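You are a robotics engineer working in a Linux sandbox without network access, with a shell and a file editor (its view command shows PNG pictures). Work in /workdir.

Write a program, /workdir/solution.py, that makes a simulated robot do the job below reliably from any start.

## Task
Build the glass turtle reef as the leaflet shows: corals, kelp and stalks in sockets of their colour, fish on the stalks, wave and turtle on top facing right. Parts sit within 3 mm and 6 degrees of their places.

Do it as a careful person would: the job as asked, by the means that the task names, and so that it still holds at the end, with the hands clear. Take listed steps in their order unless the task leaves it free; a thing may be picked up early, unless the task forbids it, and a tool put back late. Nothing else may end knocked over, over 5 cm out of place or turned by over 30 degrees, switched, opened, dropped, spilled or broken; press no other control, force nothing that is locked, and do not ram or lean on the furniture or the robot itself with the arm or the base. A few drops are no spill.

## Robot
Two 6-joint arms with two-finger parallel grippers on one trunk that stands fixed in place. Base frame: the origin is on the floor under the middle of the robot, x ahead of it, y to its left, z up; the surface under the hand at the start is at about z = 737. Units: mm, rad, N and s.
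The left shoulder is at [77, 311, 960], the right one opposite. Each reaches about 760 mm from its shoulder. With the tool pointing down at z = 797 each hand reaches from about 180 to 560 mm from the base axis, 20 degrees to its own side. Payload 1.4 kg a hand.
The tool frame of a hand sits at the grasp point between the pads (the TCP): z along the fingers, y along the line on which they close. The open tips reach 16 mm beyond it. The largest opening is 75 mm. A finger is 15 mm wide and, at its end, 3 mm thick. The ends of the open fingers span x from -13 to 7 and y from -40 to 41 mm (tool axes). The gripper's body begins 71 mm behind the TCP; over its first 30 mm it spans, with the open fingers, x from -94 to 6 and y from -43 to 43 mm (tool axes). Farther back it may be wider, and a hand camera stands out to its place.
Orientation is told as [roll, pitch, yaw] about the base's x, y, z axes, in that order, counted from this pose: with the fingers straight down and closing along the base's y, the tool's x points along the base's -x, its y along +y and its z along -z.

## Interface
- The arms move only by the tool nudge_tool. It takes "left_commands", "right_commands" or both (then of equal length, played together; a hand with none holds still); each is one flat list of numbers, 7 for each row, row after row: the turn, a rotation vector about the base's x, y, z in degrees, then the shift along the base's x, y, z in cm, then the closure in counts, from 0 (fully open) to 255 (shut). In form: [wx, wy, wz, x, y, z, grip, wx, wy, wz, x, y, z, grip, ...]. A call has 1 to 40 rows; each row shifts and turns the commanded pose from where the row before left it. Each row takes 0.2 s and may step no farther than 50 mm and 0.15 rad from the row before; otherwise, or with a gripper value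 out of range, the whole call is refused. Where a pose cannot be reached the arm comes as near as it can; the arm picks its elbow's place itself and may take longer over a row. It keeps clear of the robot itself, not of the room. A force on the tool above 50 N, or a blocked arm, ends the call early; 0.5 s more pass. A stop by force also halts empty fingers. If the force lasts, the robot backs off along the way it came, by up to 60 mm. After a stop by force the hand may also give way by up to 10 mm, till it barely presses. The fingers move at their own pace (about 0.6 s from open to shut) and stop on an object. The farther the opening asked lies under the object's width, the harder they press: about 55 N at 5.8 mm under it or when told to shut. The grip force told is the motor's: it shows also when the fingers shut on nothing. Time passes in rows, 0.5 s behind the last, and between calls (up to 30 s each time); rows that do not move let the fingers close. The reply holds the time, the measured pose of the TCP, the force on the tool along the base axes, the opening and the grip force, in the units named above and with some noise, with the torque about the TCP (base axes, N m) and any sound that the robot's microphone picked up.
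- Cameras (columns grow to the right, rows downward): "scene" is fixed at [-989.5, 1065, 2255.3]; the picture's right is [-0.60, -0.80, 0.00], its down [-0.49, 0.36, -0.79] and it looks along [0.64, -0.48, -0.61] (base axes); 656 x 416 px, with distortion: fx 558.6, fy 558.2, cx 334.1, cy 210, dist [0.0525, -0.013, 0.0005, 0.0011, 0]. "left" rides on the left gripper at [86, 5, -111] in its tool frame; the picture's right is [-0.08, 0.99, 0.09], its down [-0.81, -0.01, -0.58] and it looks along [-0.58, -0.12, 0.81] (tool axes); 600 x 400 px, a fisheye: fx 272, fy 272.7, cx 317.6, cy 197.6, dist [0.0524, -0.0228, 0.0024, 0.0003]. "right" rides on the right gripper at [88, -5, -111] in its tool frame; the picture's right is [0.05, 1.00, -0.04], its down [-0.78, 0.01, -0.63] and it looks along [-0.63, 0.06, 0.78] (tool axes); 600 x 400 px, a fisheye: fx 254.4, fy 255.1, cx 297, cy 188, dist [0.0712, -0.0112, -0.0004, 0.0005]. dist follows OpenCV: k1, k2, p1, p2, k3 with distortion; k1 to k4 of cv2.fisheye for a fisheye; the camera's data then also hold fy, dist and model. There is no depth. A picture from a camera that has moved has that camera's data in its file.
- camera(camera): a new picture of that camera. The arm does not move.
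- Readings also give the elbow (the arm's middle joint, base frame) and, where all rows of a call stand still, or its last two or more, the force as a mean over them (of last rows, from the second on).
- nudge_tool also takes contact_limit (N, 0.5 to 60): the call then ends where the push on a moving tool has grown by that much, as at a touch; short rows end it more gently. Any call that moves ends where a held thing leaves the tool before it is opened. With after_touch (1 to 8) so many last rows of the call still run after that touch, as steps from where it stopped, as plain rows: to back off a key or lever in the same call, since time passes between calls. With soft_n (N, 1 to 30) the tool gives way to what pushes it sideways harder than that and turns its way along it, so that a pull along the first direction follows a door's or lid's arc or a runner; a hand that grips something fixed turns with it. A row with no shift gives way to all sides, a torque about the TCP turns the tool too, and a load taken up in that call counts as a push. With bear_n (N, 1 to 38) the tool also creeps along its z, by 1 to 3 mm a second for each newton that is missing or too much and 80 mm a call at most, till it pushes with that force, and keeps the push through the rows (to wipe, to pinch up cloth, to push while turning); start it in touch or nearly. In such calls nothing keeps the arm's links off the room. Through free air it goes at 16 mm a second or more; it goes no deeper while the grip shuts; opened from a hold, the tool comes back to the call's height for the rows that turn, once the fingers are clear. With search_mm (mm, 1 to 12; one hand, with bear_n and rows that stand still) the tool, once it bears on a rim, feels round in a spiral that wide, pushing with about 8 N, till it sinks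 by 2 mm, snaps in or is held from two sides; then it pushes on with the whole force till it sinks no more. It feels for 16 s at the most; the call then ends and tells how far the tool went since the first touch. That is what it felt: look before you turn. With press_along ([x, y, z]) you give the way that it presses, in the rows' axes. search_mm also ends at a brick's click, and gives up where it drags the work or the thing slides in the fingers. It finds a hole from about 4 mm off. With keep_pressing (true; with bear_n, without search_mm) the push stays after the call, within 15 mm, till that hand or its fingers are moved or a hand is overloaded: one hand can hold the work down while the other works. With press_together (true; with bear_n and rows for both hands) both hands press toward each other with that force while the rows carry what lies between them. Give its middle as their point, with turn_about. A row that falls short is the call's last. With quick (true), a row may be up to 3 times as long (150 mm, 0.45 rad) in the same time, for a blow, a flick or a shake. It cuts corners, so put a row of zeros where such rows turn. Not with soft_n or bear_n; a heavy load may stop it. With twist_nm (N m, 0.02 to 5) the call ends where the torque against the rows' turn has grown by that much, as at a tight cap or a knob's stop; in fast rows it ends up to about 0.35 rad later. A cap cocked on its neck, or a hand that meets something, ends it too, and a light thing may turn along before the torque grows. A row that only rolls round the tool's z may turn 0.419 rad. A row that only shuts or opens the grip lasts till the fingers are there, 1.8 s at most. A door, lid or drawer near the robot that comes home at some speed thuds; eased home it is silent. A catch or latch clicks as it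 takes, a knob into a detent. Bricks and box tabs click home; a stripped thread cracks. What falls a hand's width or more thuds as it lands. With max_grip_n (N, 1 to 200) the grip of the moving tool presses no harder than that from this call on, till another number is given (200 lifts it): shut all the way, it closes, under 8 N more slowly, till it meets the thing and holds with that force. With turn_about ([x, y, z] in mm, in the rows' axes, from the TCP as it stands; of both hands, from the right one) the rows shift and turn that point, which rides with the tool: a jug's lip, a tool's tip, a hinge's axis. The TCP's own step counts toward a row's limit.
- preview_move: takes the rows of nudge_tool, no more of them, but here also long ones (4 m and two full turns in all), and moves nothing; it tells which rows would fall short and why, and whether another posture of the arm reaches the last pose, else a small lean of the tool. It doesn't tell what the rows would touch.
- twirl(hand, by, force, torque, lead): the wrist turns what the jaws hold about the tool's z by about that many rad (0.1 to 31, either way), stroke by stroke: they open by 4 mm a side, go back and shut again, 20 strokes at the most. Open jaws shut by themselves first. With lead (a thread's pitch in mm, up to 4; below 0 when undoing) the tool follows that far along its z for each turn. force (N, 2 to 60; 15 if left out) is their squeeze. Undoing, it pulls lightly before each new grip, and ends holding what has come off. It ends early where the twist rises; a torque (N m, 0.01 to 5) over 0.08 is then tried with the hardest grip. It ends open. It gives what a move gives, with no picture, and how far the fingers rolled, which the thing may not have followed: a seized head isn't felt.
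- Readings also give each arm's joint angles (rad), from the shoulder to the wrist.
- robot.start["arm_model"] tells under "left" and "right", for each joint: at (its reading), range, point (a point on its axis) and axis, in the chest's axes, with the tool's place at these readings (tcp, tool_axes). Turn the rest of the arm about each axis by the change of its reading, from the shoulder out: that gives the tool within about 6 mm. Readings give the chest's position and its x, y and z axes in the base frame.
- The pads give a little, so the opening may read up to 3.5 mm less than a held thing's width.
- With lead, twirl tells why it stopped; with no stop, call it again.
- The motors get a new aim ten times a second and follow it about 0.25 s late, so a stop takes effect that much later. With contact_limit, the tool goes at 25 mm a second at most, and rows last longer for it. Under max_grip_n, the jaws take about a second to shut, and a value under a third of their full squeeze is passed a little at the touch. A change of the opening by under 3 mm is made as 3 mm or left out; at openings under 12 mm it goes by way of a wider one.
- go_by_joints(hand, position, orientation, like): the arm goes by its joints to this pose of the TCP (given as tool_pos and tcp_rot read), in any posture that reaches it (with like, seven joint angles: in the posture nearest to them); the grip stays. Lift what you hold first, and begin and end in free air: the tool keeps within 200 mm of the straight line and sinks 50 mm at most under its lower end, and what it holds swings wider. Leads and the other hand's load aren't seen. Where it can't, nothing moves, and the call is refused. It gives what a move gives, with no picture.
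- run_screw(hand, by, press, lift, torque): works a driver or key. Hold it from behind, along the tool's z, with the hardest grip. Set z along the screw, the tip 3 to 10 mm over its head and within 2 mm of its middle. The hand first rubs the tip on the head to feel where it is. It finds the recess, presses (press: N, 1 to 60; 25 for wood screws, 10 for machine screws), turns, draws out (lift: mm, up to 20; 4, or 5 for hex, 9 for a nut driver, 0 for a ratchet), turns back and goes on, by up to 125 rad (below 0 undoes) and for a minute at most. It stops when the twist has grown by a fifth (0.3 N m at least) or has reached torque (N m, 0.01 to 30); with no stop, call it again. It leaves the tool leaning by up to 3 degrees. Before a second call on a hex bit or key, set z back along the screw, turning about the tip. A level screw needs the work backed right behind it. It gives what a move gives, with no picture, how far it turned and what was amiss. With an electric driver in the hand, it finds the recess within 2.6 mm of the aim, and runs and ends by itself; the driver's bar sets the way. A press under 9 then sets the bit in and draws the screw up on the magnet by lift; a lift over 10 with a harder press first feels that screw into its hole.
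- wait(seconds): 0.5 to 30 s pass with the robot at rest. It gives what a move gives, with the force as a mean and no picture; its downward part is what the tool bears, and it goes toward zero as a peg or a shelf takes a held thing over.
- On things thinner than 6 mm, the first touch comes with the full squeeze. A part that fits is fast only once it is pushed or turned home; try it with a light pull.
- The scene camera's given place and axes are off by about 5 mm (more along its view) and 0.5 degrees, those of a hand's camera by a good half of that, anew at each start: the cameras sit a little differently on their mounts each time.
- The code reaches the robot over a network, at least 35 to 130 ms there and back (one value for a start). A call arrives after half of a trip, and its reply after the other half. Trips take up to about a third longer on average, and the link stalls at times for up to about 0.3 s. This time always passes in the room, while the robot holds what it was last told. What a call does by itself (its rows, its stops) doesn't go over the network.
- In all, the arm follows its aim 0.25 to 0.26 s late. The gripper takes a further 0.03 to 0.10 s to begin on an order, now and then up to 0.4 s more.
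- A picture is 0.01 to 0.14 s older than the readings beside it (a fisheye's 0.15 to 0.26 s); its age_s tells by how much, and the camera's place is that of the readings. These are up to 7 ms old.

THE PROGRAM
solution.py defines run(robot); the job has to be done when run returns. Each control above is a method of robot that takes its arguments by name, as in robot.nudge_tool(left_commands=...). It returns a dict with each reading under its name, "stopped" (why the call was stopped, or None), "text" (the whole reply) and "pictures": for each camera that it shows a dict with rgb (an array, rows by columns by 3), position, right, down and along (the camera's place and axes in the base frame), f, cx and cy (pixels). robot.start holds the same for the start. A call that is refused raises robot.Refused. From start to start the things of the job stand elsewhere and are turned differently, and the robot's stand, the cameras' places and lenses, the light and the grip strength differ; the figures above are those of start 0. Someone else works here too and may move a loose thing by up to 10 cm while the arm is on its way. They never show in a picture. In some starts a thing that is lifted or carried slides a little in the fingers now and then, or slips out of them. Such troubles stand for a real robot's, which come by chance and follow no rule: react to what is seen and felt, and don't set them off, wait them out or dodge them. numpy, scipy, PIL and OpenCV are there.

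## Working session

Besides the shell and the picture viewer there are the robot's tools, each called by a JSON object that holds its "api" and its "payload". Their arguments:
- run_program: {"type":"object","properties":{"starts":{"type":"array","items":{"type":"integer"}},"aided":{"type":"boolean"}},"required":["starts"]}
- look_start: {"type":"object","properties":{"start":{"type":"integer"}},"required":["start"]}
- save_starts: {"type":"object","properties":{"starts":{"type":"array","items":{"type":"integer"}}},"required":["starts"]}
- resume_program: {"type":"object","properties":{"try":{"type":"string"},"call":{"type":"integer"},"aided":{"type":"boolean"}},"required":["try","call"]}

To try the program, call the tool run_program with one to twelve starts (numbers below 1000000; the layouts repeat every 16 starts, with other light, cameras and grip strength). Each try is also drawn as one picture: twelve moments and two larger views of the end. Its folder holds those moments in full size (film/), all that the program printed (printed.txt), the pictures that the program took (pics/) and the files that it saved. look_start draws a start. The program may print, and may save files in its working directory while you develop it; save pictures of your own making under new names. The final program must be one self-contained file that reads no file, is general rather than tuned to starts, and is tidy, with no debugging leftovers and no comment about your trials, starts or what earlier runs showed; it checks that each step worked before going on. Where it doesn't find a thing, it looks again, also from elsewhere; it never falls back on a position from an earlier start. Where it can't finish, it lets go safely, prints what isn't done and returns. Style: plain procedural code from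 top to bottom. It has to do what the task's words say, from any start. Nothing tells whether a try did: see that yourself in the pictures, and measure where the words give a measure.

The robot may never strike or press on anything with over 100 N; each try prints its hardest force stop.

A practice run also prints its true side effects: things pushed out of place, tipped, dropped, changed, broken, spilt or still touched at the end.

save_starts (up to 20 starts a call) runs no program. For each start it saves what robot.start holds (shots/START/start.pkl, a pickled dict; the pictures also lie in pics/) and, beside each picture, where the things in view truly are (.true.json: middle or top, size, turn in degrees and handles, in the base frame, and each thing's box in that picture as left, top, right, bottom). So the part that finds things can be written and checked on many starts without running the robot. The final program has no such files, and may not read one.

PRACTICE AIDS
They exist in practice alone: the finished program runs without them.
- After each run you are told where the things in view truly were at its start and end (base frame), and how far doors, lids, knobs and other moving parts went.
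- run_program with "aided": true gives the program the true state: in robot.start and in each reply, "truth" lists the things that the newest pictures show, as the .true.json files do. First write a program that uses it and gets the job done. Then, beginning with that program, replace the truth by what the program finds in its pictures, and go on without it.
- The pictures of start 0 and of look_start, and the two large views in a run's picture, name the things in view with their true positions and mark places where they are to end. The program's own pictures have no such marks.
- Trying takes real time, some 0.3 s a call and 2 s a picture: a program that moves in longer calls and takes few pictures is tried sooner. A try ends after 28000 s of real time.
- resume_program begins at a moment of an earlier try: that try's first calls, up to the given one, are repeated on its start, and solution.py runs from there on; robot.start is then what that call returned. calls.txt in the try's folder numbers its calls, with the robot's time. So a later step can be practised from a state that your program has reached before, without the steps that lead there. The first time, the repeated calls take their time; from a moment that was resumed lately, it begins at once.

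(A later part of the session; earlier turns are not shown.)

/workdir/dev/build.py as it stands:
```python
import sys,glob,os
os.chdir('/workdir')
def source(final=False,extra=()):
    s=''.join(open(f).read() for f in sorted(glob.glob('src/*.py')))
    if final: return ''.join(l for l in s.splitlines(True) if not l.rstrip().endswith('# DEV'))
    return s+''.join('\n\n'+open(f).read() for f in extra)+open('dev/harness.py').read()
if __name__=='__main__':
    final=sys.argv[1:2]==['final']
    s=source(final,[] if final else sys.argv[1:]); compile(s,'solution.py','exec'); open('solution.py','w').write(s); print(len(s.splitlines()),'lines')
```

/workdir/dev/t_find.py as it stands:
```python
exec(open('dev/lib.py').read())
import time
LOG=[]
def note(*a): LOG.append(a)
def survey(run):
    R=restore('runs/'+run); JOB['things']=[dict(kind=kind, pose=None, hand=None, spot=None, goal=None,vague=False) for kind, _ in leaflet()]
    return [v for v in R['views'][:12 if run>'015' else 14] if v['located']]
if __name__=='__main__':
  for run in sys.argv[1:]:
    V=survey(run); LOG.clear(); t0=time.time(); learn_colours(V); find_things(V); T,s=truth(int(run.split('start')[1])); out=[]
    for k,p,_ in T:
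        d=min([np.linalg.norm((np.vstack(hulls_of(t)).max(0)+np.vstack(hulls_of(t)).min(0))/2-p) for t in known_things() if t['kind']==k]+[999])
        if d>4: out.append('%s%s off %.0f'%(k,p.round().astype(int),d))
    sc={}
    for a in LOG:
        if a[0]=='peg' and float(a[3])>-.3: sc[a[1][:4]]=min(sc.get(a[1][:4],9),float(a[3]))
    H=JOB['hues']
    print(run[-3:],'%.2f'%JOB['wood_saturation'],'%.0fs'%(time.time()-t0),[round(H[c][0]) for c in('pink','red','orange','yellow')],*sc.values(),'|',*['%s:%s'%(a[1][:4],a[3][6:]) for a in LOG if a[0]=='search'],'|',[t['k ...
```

View /workdir/tmp/m.png

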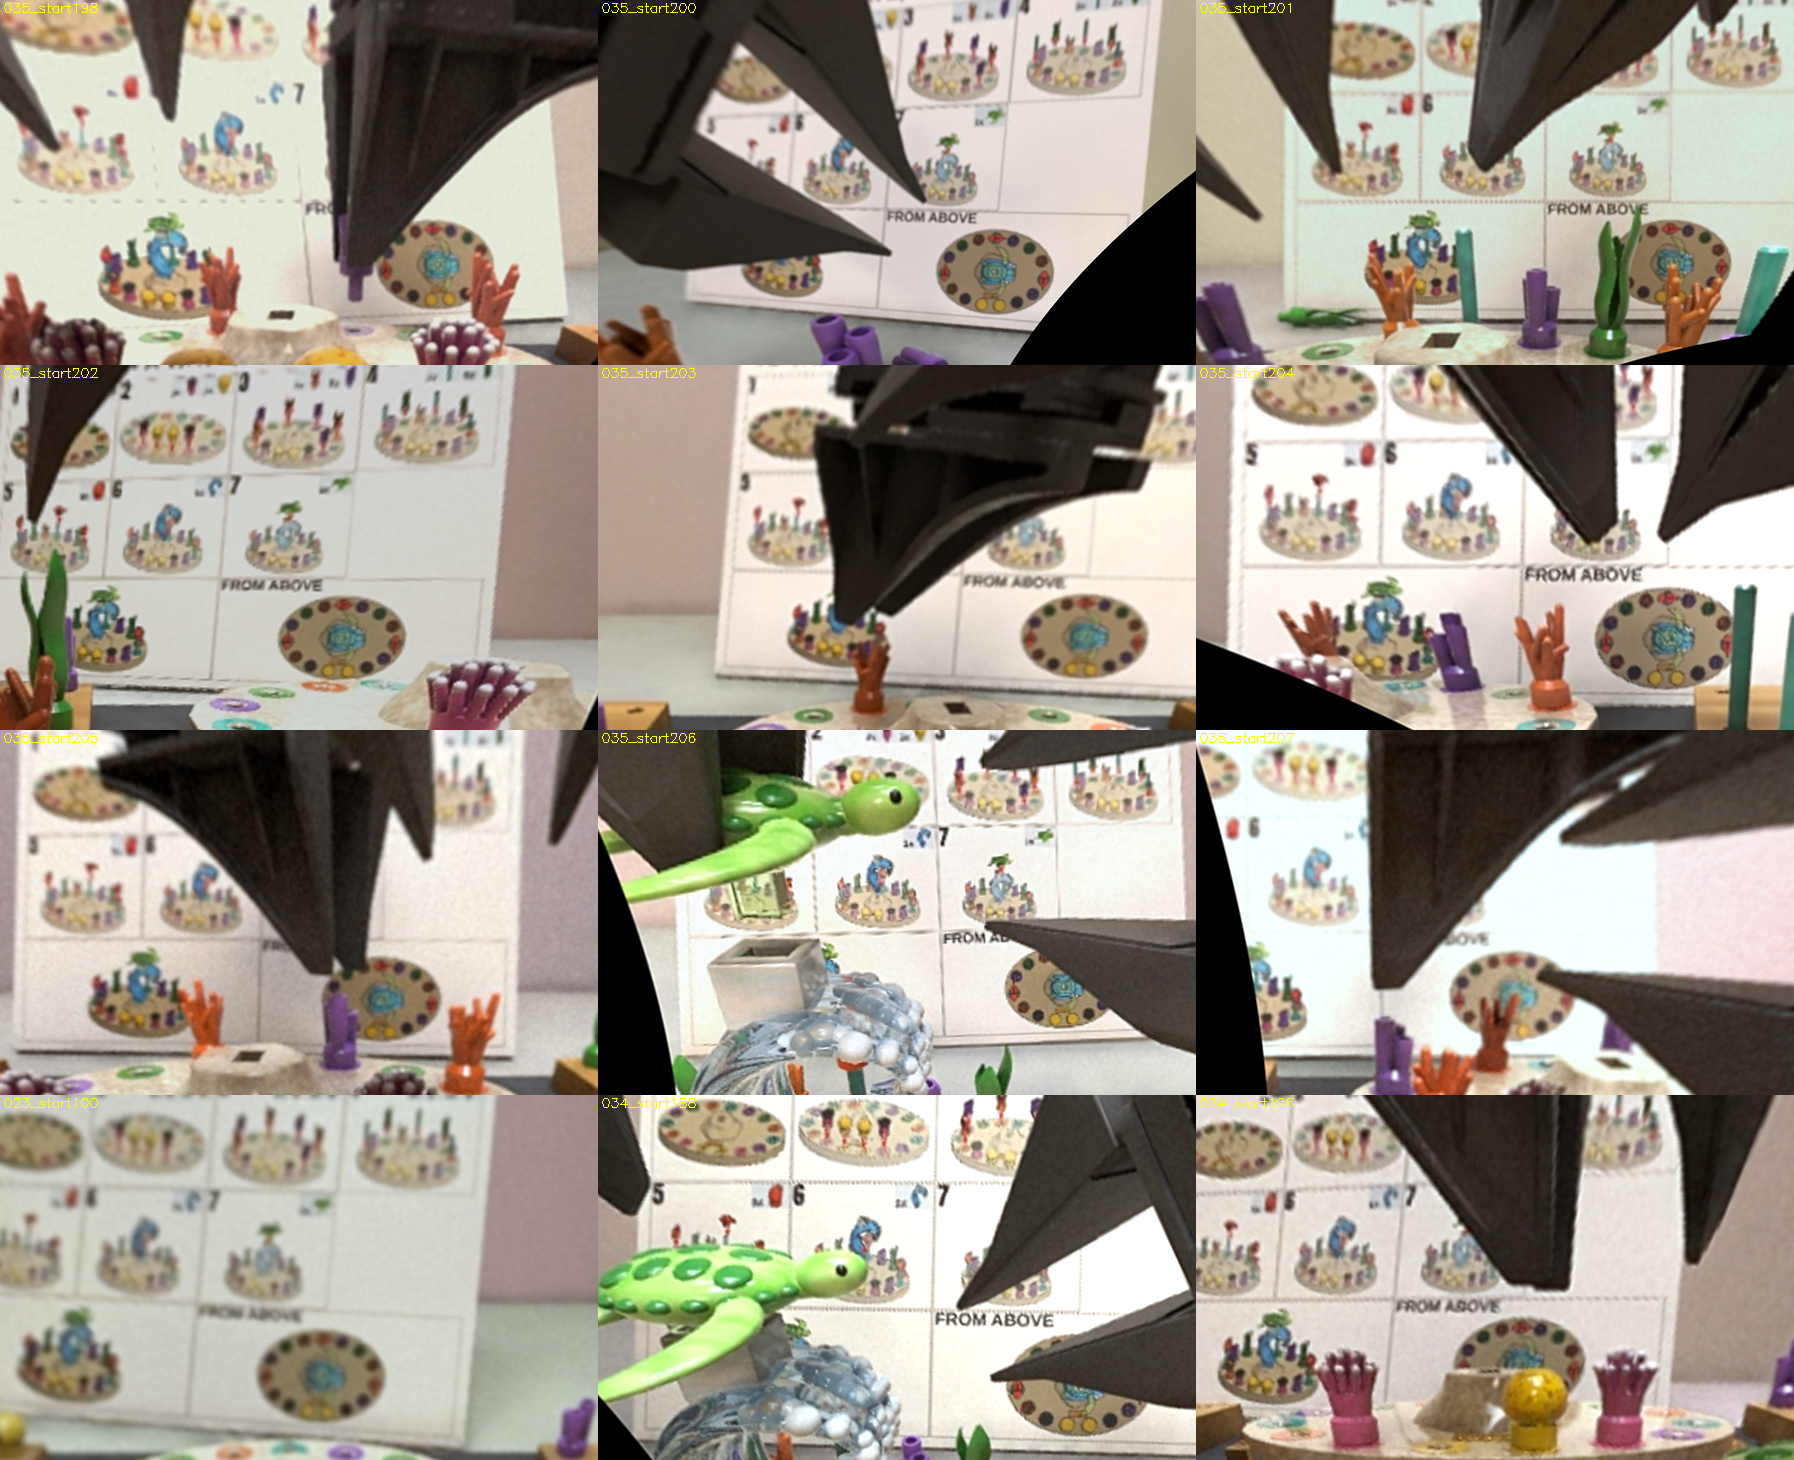

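```bash
cd /workdir && python3 dev/build.py final && rm -rf tmp/src_036 && cp -r src tmp/src_036 && cp solution.py tmp/final_036.py && OMP_NUM_THREADS=1 python3 dev/t_find.py $(head -2 tmp/sv | tr '\n' ' ' | cut -d' ' -f1-2) | cut -c1-200 | tail -8; grep -c 'open(' solution.py; grep -n 'open(' solution.py
```

```text
2200 lines
t16 0.49 20s [-7, 12, 18, 43] 0.74 0.85 0.74 0.16 0.63 0.73 | wave:0.59 stal:0.94 stal:0.91 | 
t17 0.51 14s [1, 8, 28, 49] 0.83 0.68 0.79 0.72 0.56 0.79 | wave:0.42 stal:0.90 stal:0.66 | 
3
1054:def in_the_open(ground, points):
1094:                score = np.where(in_the_open(ground, points), support(views, maps, points), -2).mean(1)
1102:            fits.append((place, share * in_the_open(ground, points + EZ * DEPTHS[thing["kind"]]).mean()))
```

{"api": "run_program", "payload": {"starts": [211,212,213,214,215,216,217,218,219,220,221,222]}}

```text
start 211: the program ran to its end; ended at 1492 s after 877 calls; force stops 0; side effects: none; picture: runs/036_start211/film.png
truly, at the start (base frame, mm): brain coral middle [394.0, -201.0, 783.0], turned 62.0 degrees; anemone middle [378.0, 282.0, 785.0], turned 31.0 degrees; tube sponge middle [380.0, 231.0, 787.0], turned -138.0 degrees; fish stalk middle [461.0, -199.0, 793.0], turned -167.0 degrees; staghorn coral middle [376.0, 332.0, 788.0], turned 24.0 degrees; kelp frond middle [512.0, 236.0, 798.0], turned -22.0 degrees; tube sponge middle [443.0, 334.0, 787.0], turned -27.0 degrees; fish stalk middle [441.0, -79.0, 790.0], turned 140.0 degrees; staghorn coral middle [446.0, 233.0, 788.0], turned 92.0 degrees; kelp frond middle [509.0, 336.0, 798.0], turned -169.0 degrees; tube sponge middle [459.0, -149.0, 787.0], turned 21.0 degrees; fish stalk middle [391.0, -101.0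, 793.0], turned 98.0 degrees; staghorn coral middle [524.0, -97.0, 788.0], turned -171.0 degrees; anemone middle [444.0, 284.0, 785.0], turned 102.0 degrees; brain coral middle [527.0, -197.0, 783.0], turned 169.0 degrees; little fish middle [305.0, 317.0, 779.0], turned -88.0 degrees
truly, at the end (base frame, mm): brain coral middle [396.0, 48.0, 785.0], turned -162.0 degrees; anemone middle [401.0, 115.0, 787.0], turned -89.0 degrees; tube sponge middle [517.0, 37.0, 789.0], turned -133.0 degrees; staghorn coral middle [418.0, 143.0, 790.0], turned 67.0 degrees; kelp frond middle [506.0, 6.0, 800.0], turned 11.0 degrees; tube sponge middle [477.0, 156.0, 789.0], turned 179.0 degrees; fish stalk middle [445.0, 161.0, 796.0], turned 169.0 degrees; staghorn coral middle [514.0, 103.0, 790.0], turned -89.0 degrees; kelp frond middle [501.0, 134.0, 800.0], turned 149.0 degrees; tube sponge middle [423.0, -11.0, 789.0], turned -38.0 degrees; fish stalk middle [519.0, 70.0, 796.0], turned 22.0 degrees; staghorn coral middle [484.0, -19.0, 790.0], turned -4.0 degrees; anemone middle [405.0, 17.0, 787.0], turned -47.0 degrees; brain coral middle [395.0, 82.0, 785.0], turned -130.0 degrees; little fish middle [448.0, 161.0, 830.0], turned -179.0 degrees; little fish middle [448.0, -27.0, 830.0], turned 1.0 degrees
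The reef is built.

start 212: the program ran to its end; ended at 2036 s after 1197 calls; force stops 0; side effects: none; picture: runs/036_start212/film.png
truly, at the start (base frame, mm): brain coral middle [524.0, 370.0, 769.0], turned -140.0 degrees; anemone middle [508.0, 468.0, 772.0], turned -20.0 degrees; tube sponge middle [581.0, 48.0, 773.0], turned -25.0 degrees; fish stalk middle [533.0, -60.0, 780.0], turned -120.0 degrees; staghorn coral middle [452.0, 408.0, 774.0], turned -110.0 degrees; kelp frond middle [387.0, 397.0, 785.0], turned 93.0 degrees; tube sponge middle [460.0, 359.0, 773.0], turned -24.0 degrees; fish stalk middle [516.0, 38.0, 780.0], turned 149.0 degrees; staghorn coral middle [525.0, -12.0, 774.0], turned 150.0 degrees; kelp frond middle [443.0, 456.0, 785.0], turned -103.0 degrees; tube sponge middle [469.0, -71.0, 773.0], turned -8.0 degrees; fish stalk middle [452.0, 48.0, 777.0], turned -100.0 degrees; staghorn coral middle [396.0, 348.0, 774.0], turned -110.0 degrees; anemone middle [379.0, 445.0, 772.0], turned -119.0 degrees; brain coral middle [597.0, -49.0, 769.0], turned -94.0 degrees; little fish middle [312.0, 421.0, 766.0], turned -80.0 degrees
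truly, at the end (base frame, mm): brain coral middle [437.0, 172.0, 771.0], turned -156.0 degrees; anemone middle [434.0, 238.0, 773.0], turned 130.0 degrees; tube sponge middle [471.0, 118.0, 775.0], turned -38.0 degrees; staghorn coral middle [531.0, 118.0, 776.0], turned -110.0 degrees; kelp frond middle [528.0, 269.0, 786.0], turned 121.0 degrees; tube sponge middle [556.0, 177.0, 775.0], turned -25.0 degrees; fish stalk middle [500.0, 107.0, 782.0], turned 158.0 degrees; staghorn coral middle [445.0, 267.0, 776.0], turned -151.0 degrees; kelp frond middle [549.0, 145.0, 786.0], turned 26.0 degrees; tube sponge middle [502.0, 288.0, 775.0], turned -3.0 degrees; staghorn coral middle [545.0, 241.0, 776.0], turned 130.0 degrees; anemone middle [450.0, 142.0, 773.0], turned 90.0 degrees; brain coral middle [431.0, 205.0, 771.0], turned -78.0 degrees; little fish middle [554.0, 207.0, 816.0], turned 98.0 degrees; little fish middle [497.0, 106.0, 816.0], turned 7.0 degrees; little fish middle [472.0, 289.0, 816.0], turned -169.0 degrees
The reef is built.

start 213: the program ran to its end; ended at 1653 s after 871 calls; force stops 0; side effects: none; picture: runs/036_start213/film.png
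truly, at the start (base frame, mm): brain coral middle [509.0, 112.0, 776.0], turned 125.0 degrees; anemone middle [550.0, 1.0, 778.0], turned 89.0 degrees; tube sponge middle [423.0, 30.0, 780.0], turned -114.0 degrees; fish stalk middle [391.0, -401.0, 786.0], turned -39.0 degrees; staghorn coral middle [477.0, -319.0, 781.0], turned -30.0 degrees; kelp frond middle [455.0, -415.0, 791.0], turned 94.0 degrees; tube sponge middle [327.0, -386.0, 780.0], turned 135.0 degrees; fish stalk middle [413.0, -304.0, 786.0], turned 59.0 degrees; staghorn coral middle [486.0, 15.0, 781.0], turned 67.0 degrees; kelp frond middle [497.0, 64.0, 791.0], turned 123.0 degrees; tube sponge middle [402.0, -353.0, 780.0], turned -119.0 degrees; fish stalk middle [349.0, -289.0, 786.0], turned 131.0 degrees; staghorn coral middle [445.0, 127.0, 781.0], turned -173.0 degrees; anemone middle [572.0, 97.0, 778.0], turned -41.0 degrees; brain coral middle [434.0, 78.0, 776.0], turned 130.0 degrees; little fish middle [374.0, 130.0, 773.0], turned -103.0 degrees
truly, at the end (base frame, mm): brain coral middle [391.0, -148.0, 778.0], turned 49.0 degrees; anemone middle [393.0, -182.0, 780.0], turned 20.0 degrees; tube sponge middle [504.0, -190.0, 782.0], turned 21.0 degrees; fish stalk middle [467.0, -54.0, 789.0], turned -24.0 degrees; staghorn coral middle [518.0, -127.0, 783.0], turned 29.0 degrees; kelp frond middle [486.0, -217.0, 793.0], turned 110.0 degrees; tube sponge middle [497.0, -66.0, 782.0], turned 76.0 degrees; fish stalk middle [425.0, -234.0, 789.0], turned 66.0 degrees; staghorn coral middle [458.0, -235.0, 783.0], turned -145.0 degrees; kelp frond middle [513.0, -94.0, 793.0], turned 78.0 degrees; tube sponge middle [402.0, -212.0, 782.0], turned 179.0 degrees; fish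 stalk middle [515.0, -159.0, 789.0], turned -97.0 degrees; staghorn coral middle [436.0, -64.0, 783.0], turned -100.0 degrees; anemone middle [414.0, -87.0, 780.0], turned -41.0 degrees; brain coral middle [399.0, -116.0, 778.0], turned 24.0 degrees; little fish middle [423.0, -233.0, 823.0], turned -12.0 degrees
The reef is built.

start 214: the program ran to its end; ended at 1642 s after 970 calls; force stops 0; side effects: none; picture: runs/036_start214/film.png
truly, at the start (base frame, mm): brain coral middle [523.0, 110.0, 769.0], turned 65.0 degrees; anemone middle [459.0, 122.0, 771.0], turned -122.0 degrees; tube sponge middle [377.0, 37.0, 773.0], turned -145.0 degrees; fish stalk middle [364.0, -390.0, 779.0], turned 23.0 degrees; staghorn coral middle [300.0, -379.0, 774.0], turned -80.0 degrees; kelp frond middle [395.0, 134.0, 784.0], turned 79.0 degrees; tube sponge middle [441.0, 25.0, 773.0], turned 169.0 degrees; fish stalk middle [394.0, -277.0, 776.0], turned 101.0 degrees; staghorn coral middle [445.0, -306.0, 774.0], turned 148.0 degrees; kelp frond middle [386.0, 86.0, 784.0], turned 63.0 degrees; tube sponge middle [373.0, -343.0, 773.0], turned 146.0 degrees; fish stalk middle [318.0, -282.0, 779.0], turned -46.0 degrees; staghorn coral middle [505.0, 14.0, 774.0], turned -119.0 degrees; anemone middle [427.0, -402.0, 771.0], turned 0.0 degrees; brain coral middle [450.0, 74.0, 769.0], turned -94.0 degrees; little fish middle [324.0, 135.0, 765.0], turned -101.0 degrees
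truly, at the end (base frame, mm): brain coral middle [354.0, -141.0, 771.0], turned -11.0 degrees; anemone middle [373.0, -79.0, 773.0], turned 120.0 degrees; tube sponge middle [467.0, -177.0, 775.0], turned -12.0 degrees; fish stalk middle [476.0, -147.0, 782.0], turned 112.0 degrees; staghorn coral middle [478.0, -114.0, 776.0], turned 24.0 degrees; kelp frond middle [472.0, -83.0, 786.0], turned 169.0 degrees; tube sponge middle [367.0, -202.0, 775.0], turned 109.0 degrees; fish stalk middle [425.0, -44.0, 782.0], turned 159.0 degrees; staghorn coral middle [423.0, -224.0, 776.0], turned -3.0 degrees; kelp frond middle [449.0, -205.0, 786.0], turned 123.0 degrees; tube sponge middle [455.0, -56.0, 775.0], turned -109.0 degrees; fish stalk middle [391.0, -225.0, 782.0], turned -48.0 degrees; staghorn coral middle [394.0, -55.0, 776.0], turned -147.0 degrees; anemone middle [355.0, -173.0, 773.0], turned -119.0 degrees; brain coral middle [360.0, -109.0, 771.0], turned 164.0 degrees; little fish middle [428.0, -44.0, 815.0], turned 169.0 degrees
The reef is built.

start 215: the program ran to its end; ended at 1542 s after 880 calls; force stops 0; side effects: none; picture: runs/036_start215/film.png
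truly, at the start (base frame, mm): brain coral middle [439.0, -411.0, 774.0], turned 47.0 degrees; anemone middle [308.0, -387.0, 776.0], turned -118.0 degrees; tube sponge middle [518.0, 16.0, 778.0], turned -25.0 degrees; fish stalk middle [373.0, -399.0, 785.0], turned 175.0 degrees; staghorn coral middle [387.0, 40.0, 779.0], turned -65.0 degrees; kelp frond middle [471.0, 127.0, 790.0], turned 51.0 degrees; tube sponge middle [452.0, 27.0, 778.0], turned -33.0 degrees; fish stalk middle [392.0, -300.0, 785.0], turned -159.0 degrees; staghorn coral middle [405.0, 139.0, 779.0], turned -108.0 degrees; kelp frond middle [382.0, -350.0, 790.0], turned 82.0 degrees; tube sponge middle [396.0, 90.0, 778.0], turned -140.0 degrees; fish stalk middle [308.0, -271.0, 782.0], turned -78.0 degrees; staghorn coral middle [461.0, 78.0, 779.0], turned 105.0 degrees; anemone middle [536.0, 115.0, 776.0], turned 70.0 degrees; brain coral middle [457.0, -313.0, 774.0], turned -133.0 degrees; little fish middle [332.0, 140.0, 771.0], turned -100.0 degrees
truly, at the end (base frame, mm): brain coral middle [369.0, -110.0, 776.0], turned 62.0 degrees; anemone middle [365.0, -176.0, 778.0], turned -119.0 degrees; tube sponge middle [377.0, -207.0, 780.0], turned -115.0 degrees; fish stalk middle [401.0, -229.0, 787.0], turned -178.0 degrees; staghorn coral middle [491.0, -115.0, 781.0], turned -66.0 degrees; kelp frond middle [484.0, -82.0, 792.0], turned 7.0 degrees; tube sponge middle [465.0, -55.0, 780.0], turned 176.0 degrees; fish stalk middle [489.0, -148.0, 787.0], turned -51.0 degrees; staghorn coral middle [404.0, -55.0, 781.0], turned -79.0 degrees; kelp frond middle [461.0, -208.0, 792.0], turned 21.0 degrees; tube sponge middle [479.0, -179.0, 780.0], turned 11.0 degrees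; fish stalk middle [435.0, -43.0, 787.0], turned -179.0 degrees; staghorn coral middle [435.0, -228.0, 781.0], turned 75.0 degrees; anemone middle [383.0, -79.0, 778.0], turned -110.0 degrees; brain coral middle [363.0, -144.0, 776.0], turned -131.0 degrees; little fish middle [438.0, -43.0, 822.0], turned 170.0 degrees
The reef is built.

start 216: the program ran to its end; ended at 1353 s after 834 calls; force stops 0; side effects: none; picture: runs/036_start216/film.png
truly, at the start (base frame, mm): brain coral middle [435.0, -325.0, 783.0], turned -108.0 degrees; anemone middle [626.0, 86.0, 785.0], turned 17.0 degrees; tube sponge middle [581.0, -244.0, 787.0], turned 162.0 degrees; fish stalk middle [501.0, -334.0, 793.0], turned 173.0 degrees; staghorn coral middle [567.0, -343.0, 788.0], turned -89.0 degrees; kelp frond middle [560.0, 95.0, 798.0], turned 44.0 degrees; tube sponge middle [508.0, 205.0, 787.0], turned -109.0 degrees; fish stalk middle [524.0, -211.0, 790.0], turned 165.0 degrees; staghorn coral middle [494.0, 105.0, 788.0], turned 6.0 degrees; kelp frond middle [501.0, 155.0, 798.0], turned 52.0 degrees; tube sponge middle [574.0, 196.0, 787.0], turned -169.0 degrees; fish stalk middle [438.0, -201.0, 790.0], turned 77.0 degrees; staghorn coral middle [508.0, -285.0, 788.0], turned 85.0 degrees; anemone middle [640.0, 186.0, 785.0], turned -145.0 degrees; brain coral middle [567.0, 146.0, 783.0], turned -176.0 degrees; little fish middle [436.0, 202.0, 779.0], turned -98.0 degrees
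truly, at the end (base frame, mm): brain coral middle [479.0, -79.0, 784.0], turned -4.0 degrees; anemone middle [496.0, -14.0, 787.0], turned 33.0 degrees; tube sponge middle [597.0, -110.0, 788.0], turned 163.0 degrees; fish stalk middle [605.0, -78.0, 796.0], turned -122.0 degrees; staghorn coral middle [517.0, 12.0, 789.0], turned -28.0 degrees; kelp frond middle [580.0, -140.0, 800.0], turned 74.0 degrees; tube sponge middle [496.0, -142.0, 788.0], turned -169.0 degrees; fish stalk middle [547.0, 24.0, 796.0], turned -155.0 degrees; staghorn coral middle [606.0, -45.0, 789.0], turned -23.0 degrees; kelp frond middle [597.0, -13.0, 800.0], turned -8.0 degrees; tube sponge middle [578.0, 14.0, 788.0], turned 162.0 degrees; fish stalk middle [522.0, -163.0, 796.0], turned -42.0 degrees; staghorn coral middle [555.0, -160.0, 789.0], turned 100.0 degrees; anemone middle [483.0, -112.0, 787.0], turned 171.0 degrees; brain coral middle [484.0, -46.0, 784.0], turned 108.0 degrees; little fish middle [605.0, -81.0, 830.0], turned 82.0 degrees
The reef is built.

start 217: the program ran to its end; ended at 1459 s after 866 calls; force stops 0; side effects: none; picture: runs/036_start217/film.png
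truly, at the start (base frame, mm): brain coral middle [484.0, -139.0, 785.0], turned -105.0 degrees; anemone middle [347.0, 333.0, 787.0], turned 107.0 degrees; tube sponge middle [346.0, 382.0, 789.0], turned 5.0 degrees; fish stalk middle [418.0, -140.0, 795.0], turned -40.0 degrees; staghorn coral middle [412.0, 383.0, 790.0], turned 50.0 degrees; kelp frond middle [353.0, -141.0, 800.0], turned 25.0 degrees; tube sponge middle [478.0, 285.0, 789.0], turned 163.0 degrees; fish stalk middle [417.0, -41.0, 795.0], turned 124.0 degrees; staghorn coral middle [348.0, 284.0, 790.0], turned -108.0 degrees; kelp frond middle [418.0, -91.0, 800.0], turned 165.0 degrees; tube sponge middle [413.0, 284.0, 789.0], turned -159.0 degrees; fish stalk middle [352.0, -42.0, 795.0], turned -131.0 degrees; staghorn coral middle [482.0, -41.0, 790.0], turned 112.0 degrees; anemone middle [412.0, 334.0, 787.0], turned -106.0 degrees; brain coral middle [477.0, 384.0, 785.0], turned 122.0 degrees; little fish middle [277.0, 369.0, 782.0], turned -89.0 degrees
truly, at the end (base frame, mm): brain coral middle [359.0, 136.0, 787.0], turned -30.0 degrees; anemone middle [368.0, 73.0, 789.0], turned -14.0 degrees; tube sponge middle [386.0, 45.0, 791.0], turned -53.0 degrees; staghorn coral middle [477.0, 155.0, 792.0], turned -72.0 degrees; kelp frond middle [466.0, 60.0, 802.0], turned 30.0 degrees; tube sponge middle [442.0, 208.0, 791.0], turned 13.0 degrees; fish stalk middle [410.0, 213.0, 798.0], turned 147.0 degrees; staghorn coral middle [383.0, 196.0, 792.0], turned -108.0 degrees; kelp frond middle [464.0, 185.0, 802.0], turned -165.0 degrees; tube sponge middle [478.0, 91.0, 791.0], turned 80.0 degrees; fish stalk middle [481.0, 123.0, 798.0], turned 134.0 degrees; staghorn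 coral middle [445.0, 36.0, 792.0], turned -69.0 degrees; anemone middle [367.0, 169.0, 789.0], turned 135.0 degrees; brain coral middle [360.0, 104.0, 787.0], turned 122.0 degrees; little fish middle [413.0, 214.0, 832.0], turned 179.0 degrees; little fish middle [481.0, 120.0, 832.0], turned 87.0 degrees
The reef is built.

start 218: the program ran to its end; ended at 1816 s after 1122 calls; force stops 0; side effects: none; picture: runs/036_start218/film.png
truly, at the start (base frame, mm): brain coral middle [477.0, -278.0, 773.0], turned 28.0 degrees; anemone middle [617.0, -277.0, 776.0], turned -176.0 degrees; tube sponge middle [616.0, -172.0, 778.0], turned 169.0 degrees; fish stalk middle [547.0, -278.0, 784.0], turned -41.0 degrees; staghorn coral middle [474.0, 177.0, 779.0], turned -50.0 degrees; kelp frond middle [613.0, 284.0, 790.0], turned -18.0 degrees; tube sponge middle [613.0, 178.0, 778.0], turned -156.0 degrees; fish stalk middle [553.0, -148.0, 781.0], turned 17.0 degrees; staghorn coral middle [473.0, 230.0, 779.0], turned -135.0 degrees; kelp frond middle [543.0, 177.0, 790.0], turned -132.0 degrees; tube sponge middle [546.0, -225.0, 778.0], turned -56.0 degrees; fish stalk middle [476.0, -173.0, 784.0], turned -124.0 degrees; staghorn coral middle [473.0, 283.0, 779.0], turned -152.0 degrees; anemone middle [543.0, 283.0, 776.0], turned -57.0 degrees; brain coral middle [543.0, 230.0, 773.0], turned -87.0 degrees; little fish middle [398.0, 269.0, 770.0], turned -90.0 degrees
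truly, at the end (base frame, mm): brain coral middle [486.0, -15.0, 775.0], turned 103.0 degrees; anemone middle [495.0, -49.0, 778.0], turned -176.0 degrees; tube sponge middle [612.0, -31.0, 780.0], turned 170.0 degrees; fish stalk middle [541.0, 101.0, 787.0], turned -10.0 degrees; staghorn coral middle [576.0, -90.0, 781.0], turned -101.0 degrees; kelp frond middle [598.0, 70.0, 792.0], turned -49.0 degrees; tube sponge middle [512.0, -79.0, 780.0], turned -159.0 degrees; fish stalk middle [616.0, 3.0, 787.0], turned 105.0 degrees; staghorn coral middle [612.0, 38.0, 781.0], turned -165.0 degrees; kelp frond middle [599.0, -64.0, 792.0], turned -163.0 degrees; tube sponge middle [575.0, 95.0, 780.0], turned -54.0 degrees; fish stalk middle [542.0, -96.0, 787.0], turned -126.0 degrees; staghorn coral middle [511.0, 84.0, 781.0], turned -123.0 degrees; anemone middle [494.0, 54.0, 778.0], turned 62.0 degrees; brain coral middle [485.0, 20.0, 775.0], turned -177.0 degrees; little fish middle [539.0, -96.0, 824.0], turned -4.0 degrees
The reef is built.

start 219: the program ran to its end; ended at 1996 s after 1177 calls; force stops 0; side effects: none; picture: runs/036_start219/film.png
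truly, at the start (base frame, mm): brain coral middle [354.0, 212.0, 787.0], turned 118.0 degrees; anemone middle [488.0, 166.0, 789.0], turned 23.0 degrees; tube sponge middle [419.0, 264.0, 791.0], turned -170.0 degrees; fish stalk middle [435.0, -264.0, 797.0], turned 179.0 degrees; staghorn coral middle [498.0, -163.0, 792.0], turned -177.0 degrees; kelp frond middle [353.0, 262.0, 802.0], turned 9.0 degrees; tube sponge middle [422.0, 164.0, 791.0], turned 160.0 degrees; fish stalk middle [446.0, -142.0, 794.0], turned 115.0 degrees; staghorn coral middle [420.0, 214.0, 792.0], turned -67.0 degrees; kelp frond middle [433.0, -215.0, 802.0], turned 37.0 degrees; tube sponge middle [356.0, 162.0, 791.0], turned 58.0 degrees; fish stalk middle [366.0, -167.0, 797.0], turned -67.0 degrees; staghorn coral middle [484.0, 266.0, 792.0], turned -107.0 degrees; anemone middle [501.0, -262.0, 789.0], turned -48.0 degrees; brain coral middle [369.0, -266.0, 787.0], turned 97.0 degrees; little fish middle [283.0, 247.0, 783.0], turned -88.0 degrees
truly, at the end (base frame, mm): brain coral middle [371.0, 15.0, 789.0], turned 28.0 degrees; anemone middle [380.0, -50.0, 791.0], turned 174.0 degrees; tube sponge middle [453.0, 88.0, 793.0], turned 65.0 degrees; staghorn coral middle [458.0, -86.0, 793.0], turned 33.0 degrees; kelp frond middle [476.0, 64.0, 804.0], turned -47.0 degrees; tube sponge middle [398.0, -77.0, 793.0], turned 100.0 degrees; fish stalk middle [421.0, 92.0, 800.0], turned 146.0 degrees; staghorn coral middle [489.0, 35.0, 793.0], turned 152.0 degrees; kelp frond middle [480.0, -61.0, 804.0], turned 103.0 degrees; tube sponge middle [492.0, -30.0, 793.0], turned 58.0 degrees; fish stalk middle [494.0, 2.0, 800.0], turned 25.0 degrees; staghorn coral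 middle [393.0, 75.0, 793.0], turned -106.0 degrees; anemone middle [377.0, 47.0, 791.0], turned -170.0 degrees; brain coral middle [371.0, -19.0, 789.0], turned 174.0 degrees; little fish middle [423.0, 92.0, 834.0], turned -179.0 degrees; little fish middle [423.0, -93.0, 834.0], turned 1.0 degrees
The reef is built.

start 220: the program ran to its end; ended at 1530 s after 903 calls; force stops 0; side effects: none; picture: runs/036_start220/film.png
truly, at the start (base frame, mm): brain coral middle [561.0, 283.0, 778.0], turned -17.0 degrees; anemone middle [474.0, 367.0, 780.0], turned 32.0 degrees; tube sponge middle [420.0, 304.0, 782.0], turned 146.0 degrees; fish stalk middle [587.0, -155.0, 788.0], turned -151.0 degrees; staghorn coral middle [485.0, 318.0, 783.0], turned -171.0 degrees; kelp frond middle [431.0, 254.0, 793.0], turned -148.0 degrees; tube sponge middle [577.0, -106.0, 782.0], turned -106.0 degrees; fish stalk middle [566.0, -57.0, 788.0], turned -171.0 degrees; staghorn coral middle [496.0, 268.0, 783.0], turned 92.0 degrees; kelp frond middle [522.0, -169.0, 793.0], turned -30.0 degrees; tube sponge middle [409.0, 353.0, 782.0], turned 13.0 degrees; fish stalk middle [482.0, -75.0, 785.0], turned 16.0 degrees; staghorn coral middle [539.0, 381.0, 783.0], turned 79.0 degrees; anemone middle [631.0, -43.0, 780.0], turned -152.0 degrees; brain coral middle [652.0, -141.0, 778.0], turned 15.0 degrees; little fish middle [342.0, 326.0, 774.0], turned -88.0 degrees
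truly, at the end (base frame, mm): brain coral middle [479.0, 77.0, 780.0], turned -167.0 degrees; anemone middle [494.0, 48.0, 782.0], turned -119.0 degrees; tube sponge middle [542.0, 198.0, 784.0], turned 24.0 degrees; fish stalk middle [548.0, 13.0, 791.0], turned -147.0 degrees; staghorn coral middle [484.0, 174.0, 785.0], turned -124.0 degrees; kelp frond middle [595.0, 54.0, 795.0], turned -146.0 degrees; tube sponge middle [517.0, 24.0, 784.0], turned -30.0 degrees; fish stalk middle [509.0, 197.0, 791.0], turned -172.0 degrees; staghorn coral middle [587.0, 151.0, 785.0], turned 149.0 degrees; kelp frond middle [569.0, 179.0, 795.0], turned 12.0 degrees; tube sponge middle [601.0, 87.0, 784.0], turned 15.0 degrees; fish stalk middle [598.0, 120.0, 791.0], turned -29.0 degrees; staghorn coral middle [578.0, 26.0, 785.0], turned -11.0 degrees; anemone middle [474.0, 144.0, 782.0], turned -151.0 degrees; brain coral middle [472.0, 110.0, 780.0], turned 89.0 degrees; little fish middle [512.0, 198.0, 826.0], turned -172.0 degrees
The reef is built.

start 221: the program ran to its end; ended at 1718 s after 968 calls; force stops 0; side effects: none; picture: runs/036_start221/film.png
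truly, at the start (base frame, mm): brain coral middle [365.0, -241.0, 786.0], turned 16.0 degrees; anemone middle [461.0, 211.0, 788.0], turned -102.0 degrees; tube sponge middle [326.0, 199.0, 790.0], turned -4.0 degrees; fish stalk middle [432.0, -235.0, 796.0], turned 166.0 degrees; staghorn coral middle [452.0, 314.0, 791.0], turned 12.0 degrees; kelp frond middle [394.0, 205.0, 802.0], turned -112.0 degrees; tube sponge middle [317.0, 302.0, 790.0], turned -28.0 degrees; fish stalk middle [423.0, -132.0, 796.0], turned 137.0 degrees; staghorn coral middle [384.0, 308.0, 791.0], turned -119.0 degrees; kelp frond middle [491.0, -127.0, 802.0], turned 5.0 degrees; tube sponge middle [428.0, -184.0, 790.0], turned -70.0 degrees; fish stalk middle [332.0, -132.0, 794.0], turned 82.0 degrees; staghorn coral middle [500.0, -229.0, 791.0], turned 108.0 degrees; anemone middle [389.0, 256.0, 788.0], turned 138.0 degrees; brain coral middle [321.0, 251.0, 786.0], turned -156.0 degrees; little fish middle [246.0, 283.0, 782.0], turned -85.0 degrees
truly, at the end (base frame, mm): brain coral middle [352.0, 14.0, 788.0], turned 92.0 degrees; anemone middle [363.0, -18.0, 790.0], turned 49.0 degrees; tube sponge middle [476.0, 9.0, 792.0], turned 27.0 degrees; fish stalk middle [413.0, -60.0, 799.0], turned 167.0 degrees; staghorn coral middle [470.0, 76.0, 793.0], turned -136.0 degrees; kelp frond middle [455.0, 106.0, 804.0], turned -173.0 degrees; tube sponge middle [429.0, 128.0, 792.0], turned -147.0 degrees; fish stalk middle [397.0, 132.0, 799.0], turned -163.0 degrees; staghorn coral middle [369.0, 112.0, 793.0], turned -74.0 degrees; kelp frond middle [466.0, -24.0, 804.0], turned 4.0 degrees; tube sponge middle [383.0, -45.0, 792.0], turned -126.0 degrees; fish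 stalk middle [477.0, 43.0, 799.0], turned 81.0 degrees; staghorn coral middle [445.0, -50.0, 793.0], turned -11.0 degrees; anemone middle [354.0, 81.0, 790.0], turned -11.0 degrees; brain coral middle [349.0, 48.0, 788.0], turned 113.0 degrees; little fish middle [477.0, 39.0, 835.0], turned 96.0 degrees
Not done, or not seen in place: wave, turtle

start 222: the program ran to its end; ended at 1459 s after 854 calls; force stops 0; side effects: none; picture: runs/036_start222/film.png
truly, at the start (base frame, mm): brain coral middle [357.0, 156.0, 773.0], turned -96.0 degrees; anemone middle [489.0, 95.0, 776.0], turned 140.0 degrees; tube sponge middle [464.0, -245.0, 778.0], turned -11.0 degrees; fish stalk middle [389.0, -363.0, 781.0], turned -115.0 degrees; staghorn coral middle [496.0, 198.0, 779.0], turned -137.0 degrees; kelp frond middle [393.0, -292.0, 789.0], turned 118.0 degrees; tube sponge middle [421.0, 99.0, 778.0], turned 148.0 degrees; fish stalk middle [396.0, -240.0, 784.0], turned 25.0 degrees; staghorn coral middle [321.0, -338.0, 779.0], turned 4.0 degrees; kelp frond middle [353.0, 105.0, 789.0], turned -47.0 degrees; tube sponge middle [361.0, 207.0, 778.0], turned -117.0 degrees; fish stalk middle [306.0, -247.0, 781.0], turned -47.0 degrees; staghorn coral middle [457.0, -348.0, 779.0], turned 104.0 degrees; anemone middle [425.0, 151.0, 776.0], turned -79.0 degrees; brain coral middle [429.0, 202.0, 773.0], turned -98.0 degrees; little fish middle [287.0, 200.0, 770.0], turned -94.0 degrees
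truly, at the end (base frame, mm): brain coral middle [352.0, -49.0, 775.0], turned 174.0 degrees; anemone middle [355.0, -117.0, 778.0], turned -84.0 degrees; tube sponge middle [471.0, -108.0, 780.0], turned -160.0 degrees; fish stalk middle [412.0, 26.0, 787.0], turned -175.0 degrees; staghorn coral middle [382.0, 11.0, 781.0], turned -138.0 degrees; kelp frond middle [456.0, -139.0, 791.0], turned 162.0 degrees; tube sponge middle [371.0, -146.0, 780.0], turned 90.0 degrees; fish stalk middle [478.0, -75.0, 787.0], turned -46.0 degrees; staghorn coral middle [476.0, -41.0, 781.0], turned 141.0 degrees; kelp frond middle [466.0, -8.0, 791.0], turned -123.0 degrees; tube sponge middle [444.0, 18.0, 780.0], turned 123.0 degrees; fish stalk middle [398.0, -166.0, 787.0], turned -46.0 degrees; staghorn coral middle [432.0, -162.0, 781.0], turned -18.0 degrees; anemone middle [363.0, -16.0, 778.0], turned 131.0 degrees; brain coral middle [350.0, -84.0, 775.0], turned -173.0 degrees; little fish middle [415.0, 26.0, 822.0], turned 177.0 degrees
The reef is built.
```

```bash
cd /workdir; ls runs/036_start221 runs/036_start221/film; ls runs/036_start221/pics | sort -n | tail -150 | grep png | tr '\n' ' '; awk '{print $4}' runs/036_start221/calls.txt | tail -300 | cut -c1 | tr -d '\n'
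```

```text
runs/036_start221:
calls.txt
film
film.png
pics
printed.txt
solution.py

runs/036_start221/film:
00_0s.png
01_46s.png
02_105s.png
03_150s.png
04_245s.png
05_384s.png
06_594s.png
07_779s.png
08_965s.png
09_1139s.png
10_1412s.png
11_1718s.png
801_right.png 804_left.png 805_right.png 808_left.png 811_right.png 814_left.png 818_left.png 821_right.png 825_left.png 828_left.png 831_right.png 834_left.png 837_left.png 840_right.png 843_left.png 846_left.png 849_right.png 852_left.png 856_left.png 859_right.png 862_left.png 865_left.png 868_right.png 871_left.png 874_left.png 877_right.png 880_left.png 883_left.png 886_right.png 889_left.png 893_left.png 896_right.png 899_left.png 902_left.png 905_right.png 908_left.png 911_left.png 914_right.png 917_left.png 920_left.png 923_right.png 927_left.png 931_left.png 934_right.png 937_left.png 940_left.png 943_right.png 946_left.png 949_left.png 952_right.png 955_left.png 958_left.png 961_right.png 964_left.png 968_left.png 971_right.png 974_left.png 977_left.png 980_right.png 983_left.png 986_left.png 989_right.png 992_left.png 995_left.png 998_right.png 1001_left.png 1004_left.png 1008_right.png 1011_left.png 1014_left.png 1017_right.png 1020_left.png 1023_left.png 1026_right.png 1029_left.png nnnnnccpnpncpnnnnncpnncnnnnnnnnccnnccpnpncpnnnnnnpncpncnnnnnnnnnnnnnnnnnccnnccpncpncpncppncpncpncpncpncpncpncpncpncpncpncpncpncpncpncpncpncpncpncpncpncpncpncpncpncpncpncpncpncpncpncpncpncpncpncppncpncpncpncpncpncpncpncpncpncpncpncpncpncpncpncpncpncpncpncpncpncpncpncpncpncpncpncpncpncpncpncpncpncpnpn
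```

View /workdir/runs/036_start221/film.png

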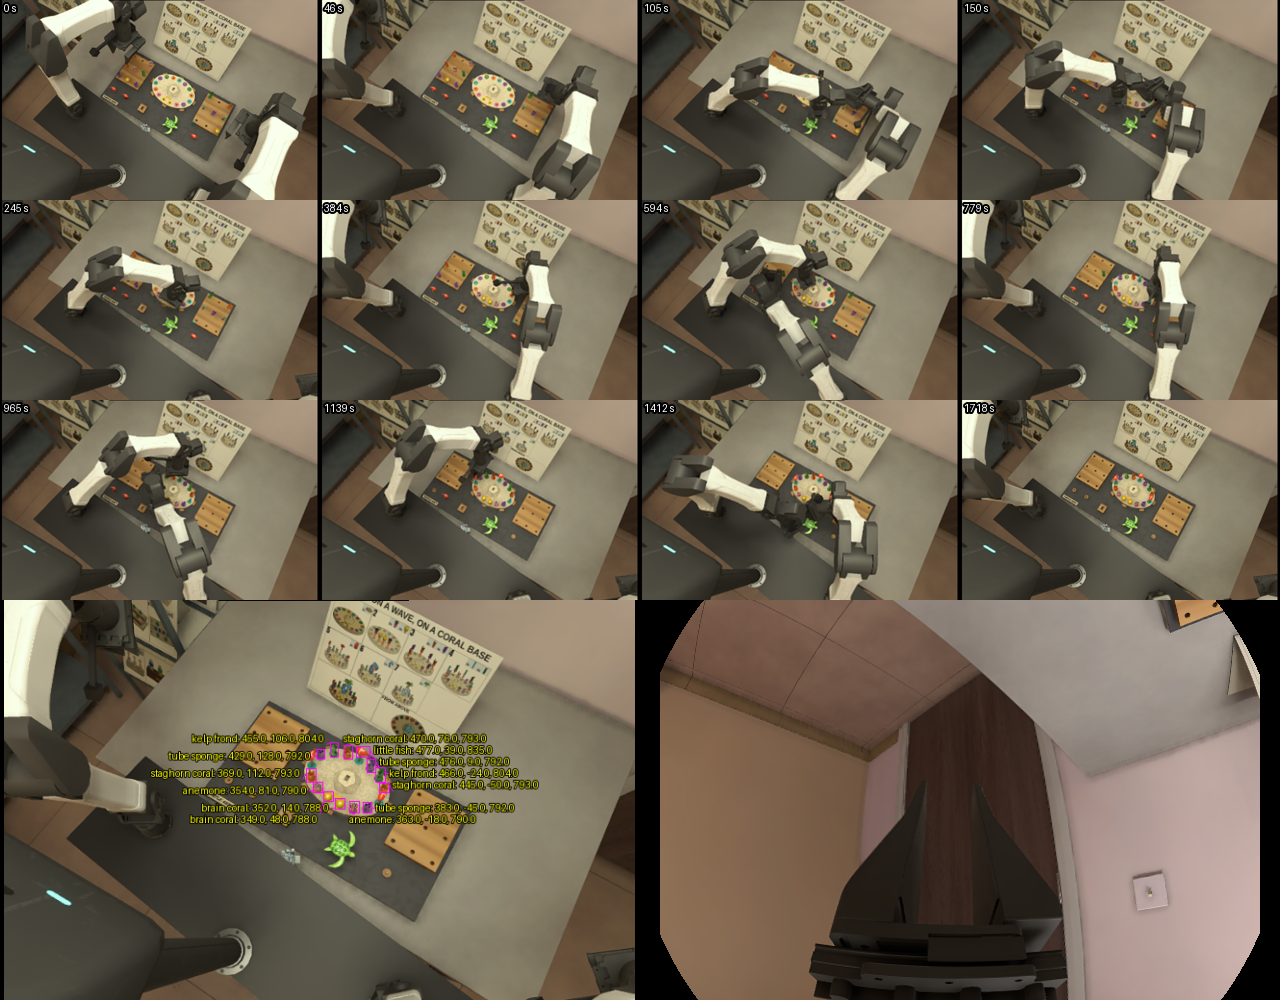

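```bash
cd /workdir; cat dev/x_wave.py; python3 - <<'E'
import cv2,numpy as np
fs=['1014_left','1017_right','1020_left','1023_left','1026_right','1029_left']
ims=[cv2.imread(f'runs/036_start221/pics/{f}.png') for f in fs]
cv2.imwrite('tmp/m.png',np.vstack([np.hstack(ims[:3]),np.hstack(ims[3:])]))
E
python3 dev/build.py dev/x_wave.py
```

```text
_LIMIT=1300
def run(robot):
    begin(robot)
    views = look_round(find_board())
    learn_colours(views)
    find_things(views)
    JOB["things"] += [dict(kind=STEPS[k][0], pose=sunk(dict(kind=STEPS[k][0]), entry_of(k)), hand=None, spot=None, goal=k, vague=False, misses=0) for k in range(18)]
    build_in(18) and build_in(19)
    for hand in HANDS:
        park(hand)
2284 lines
```

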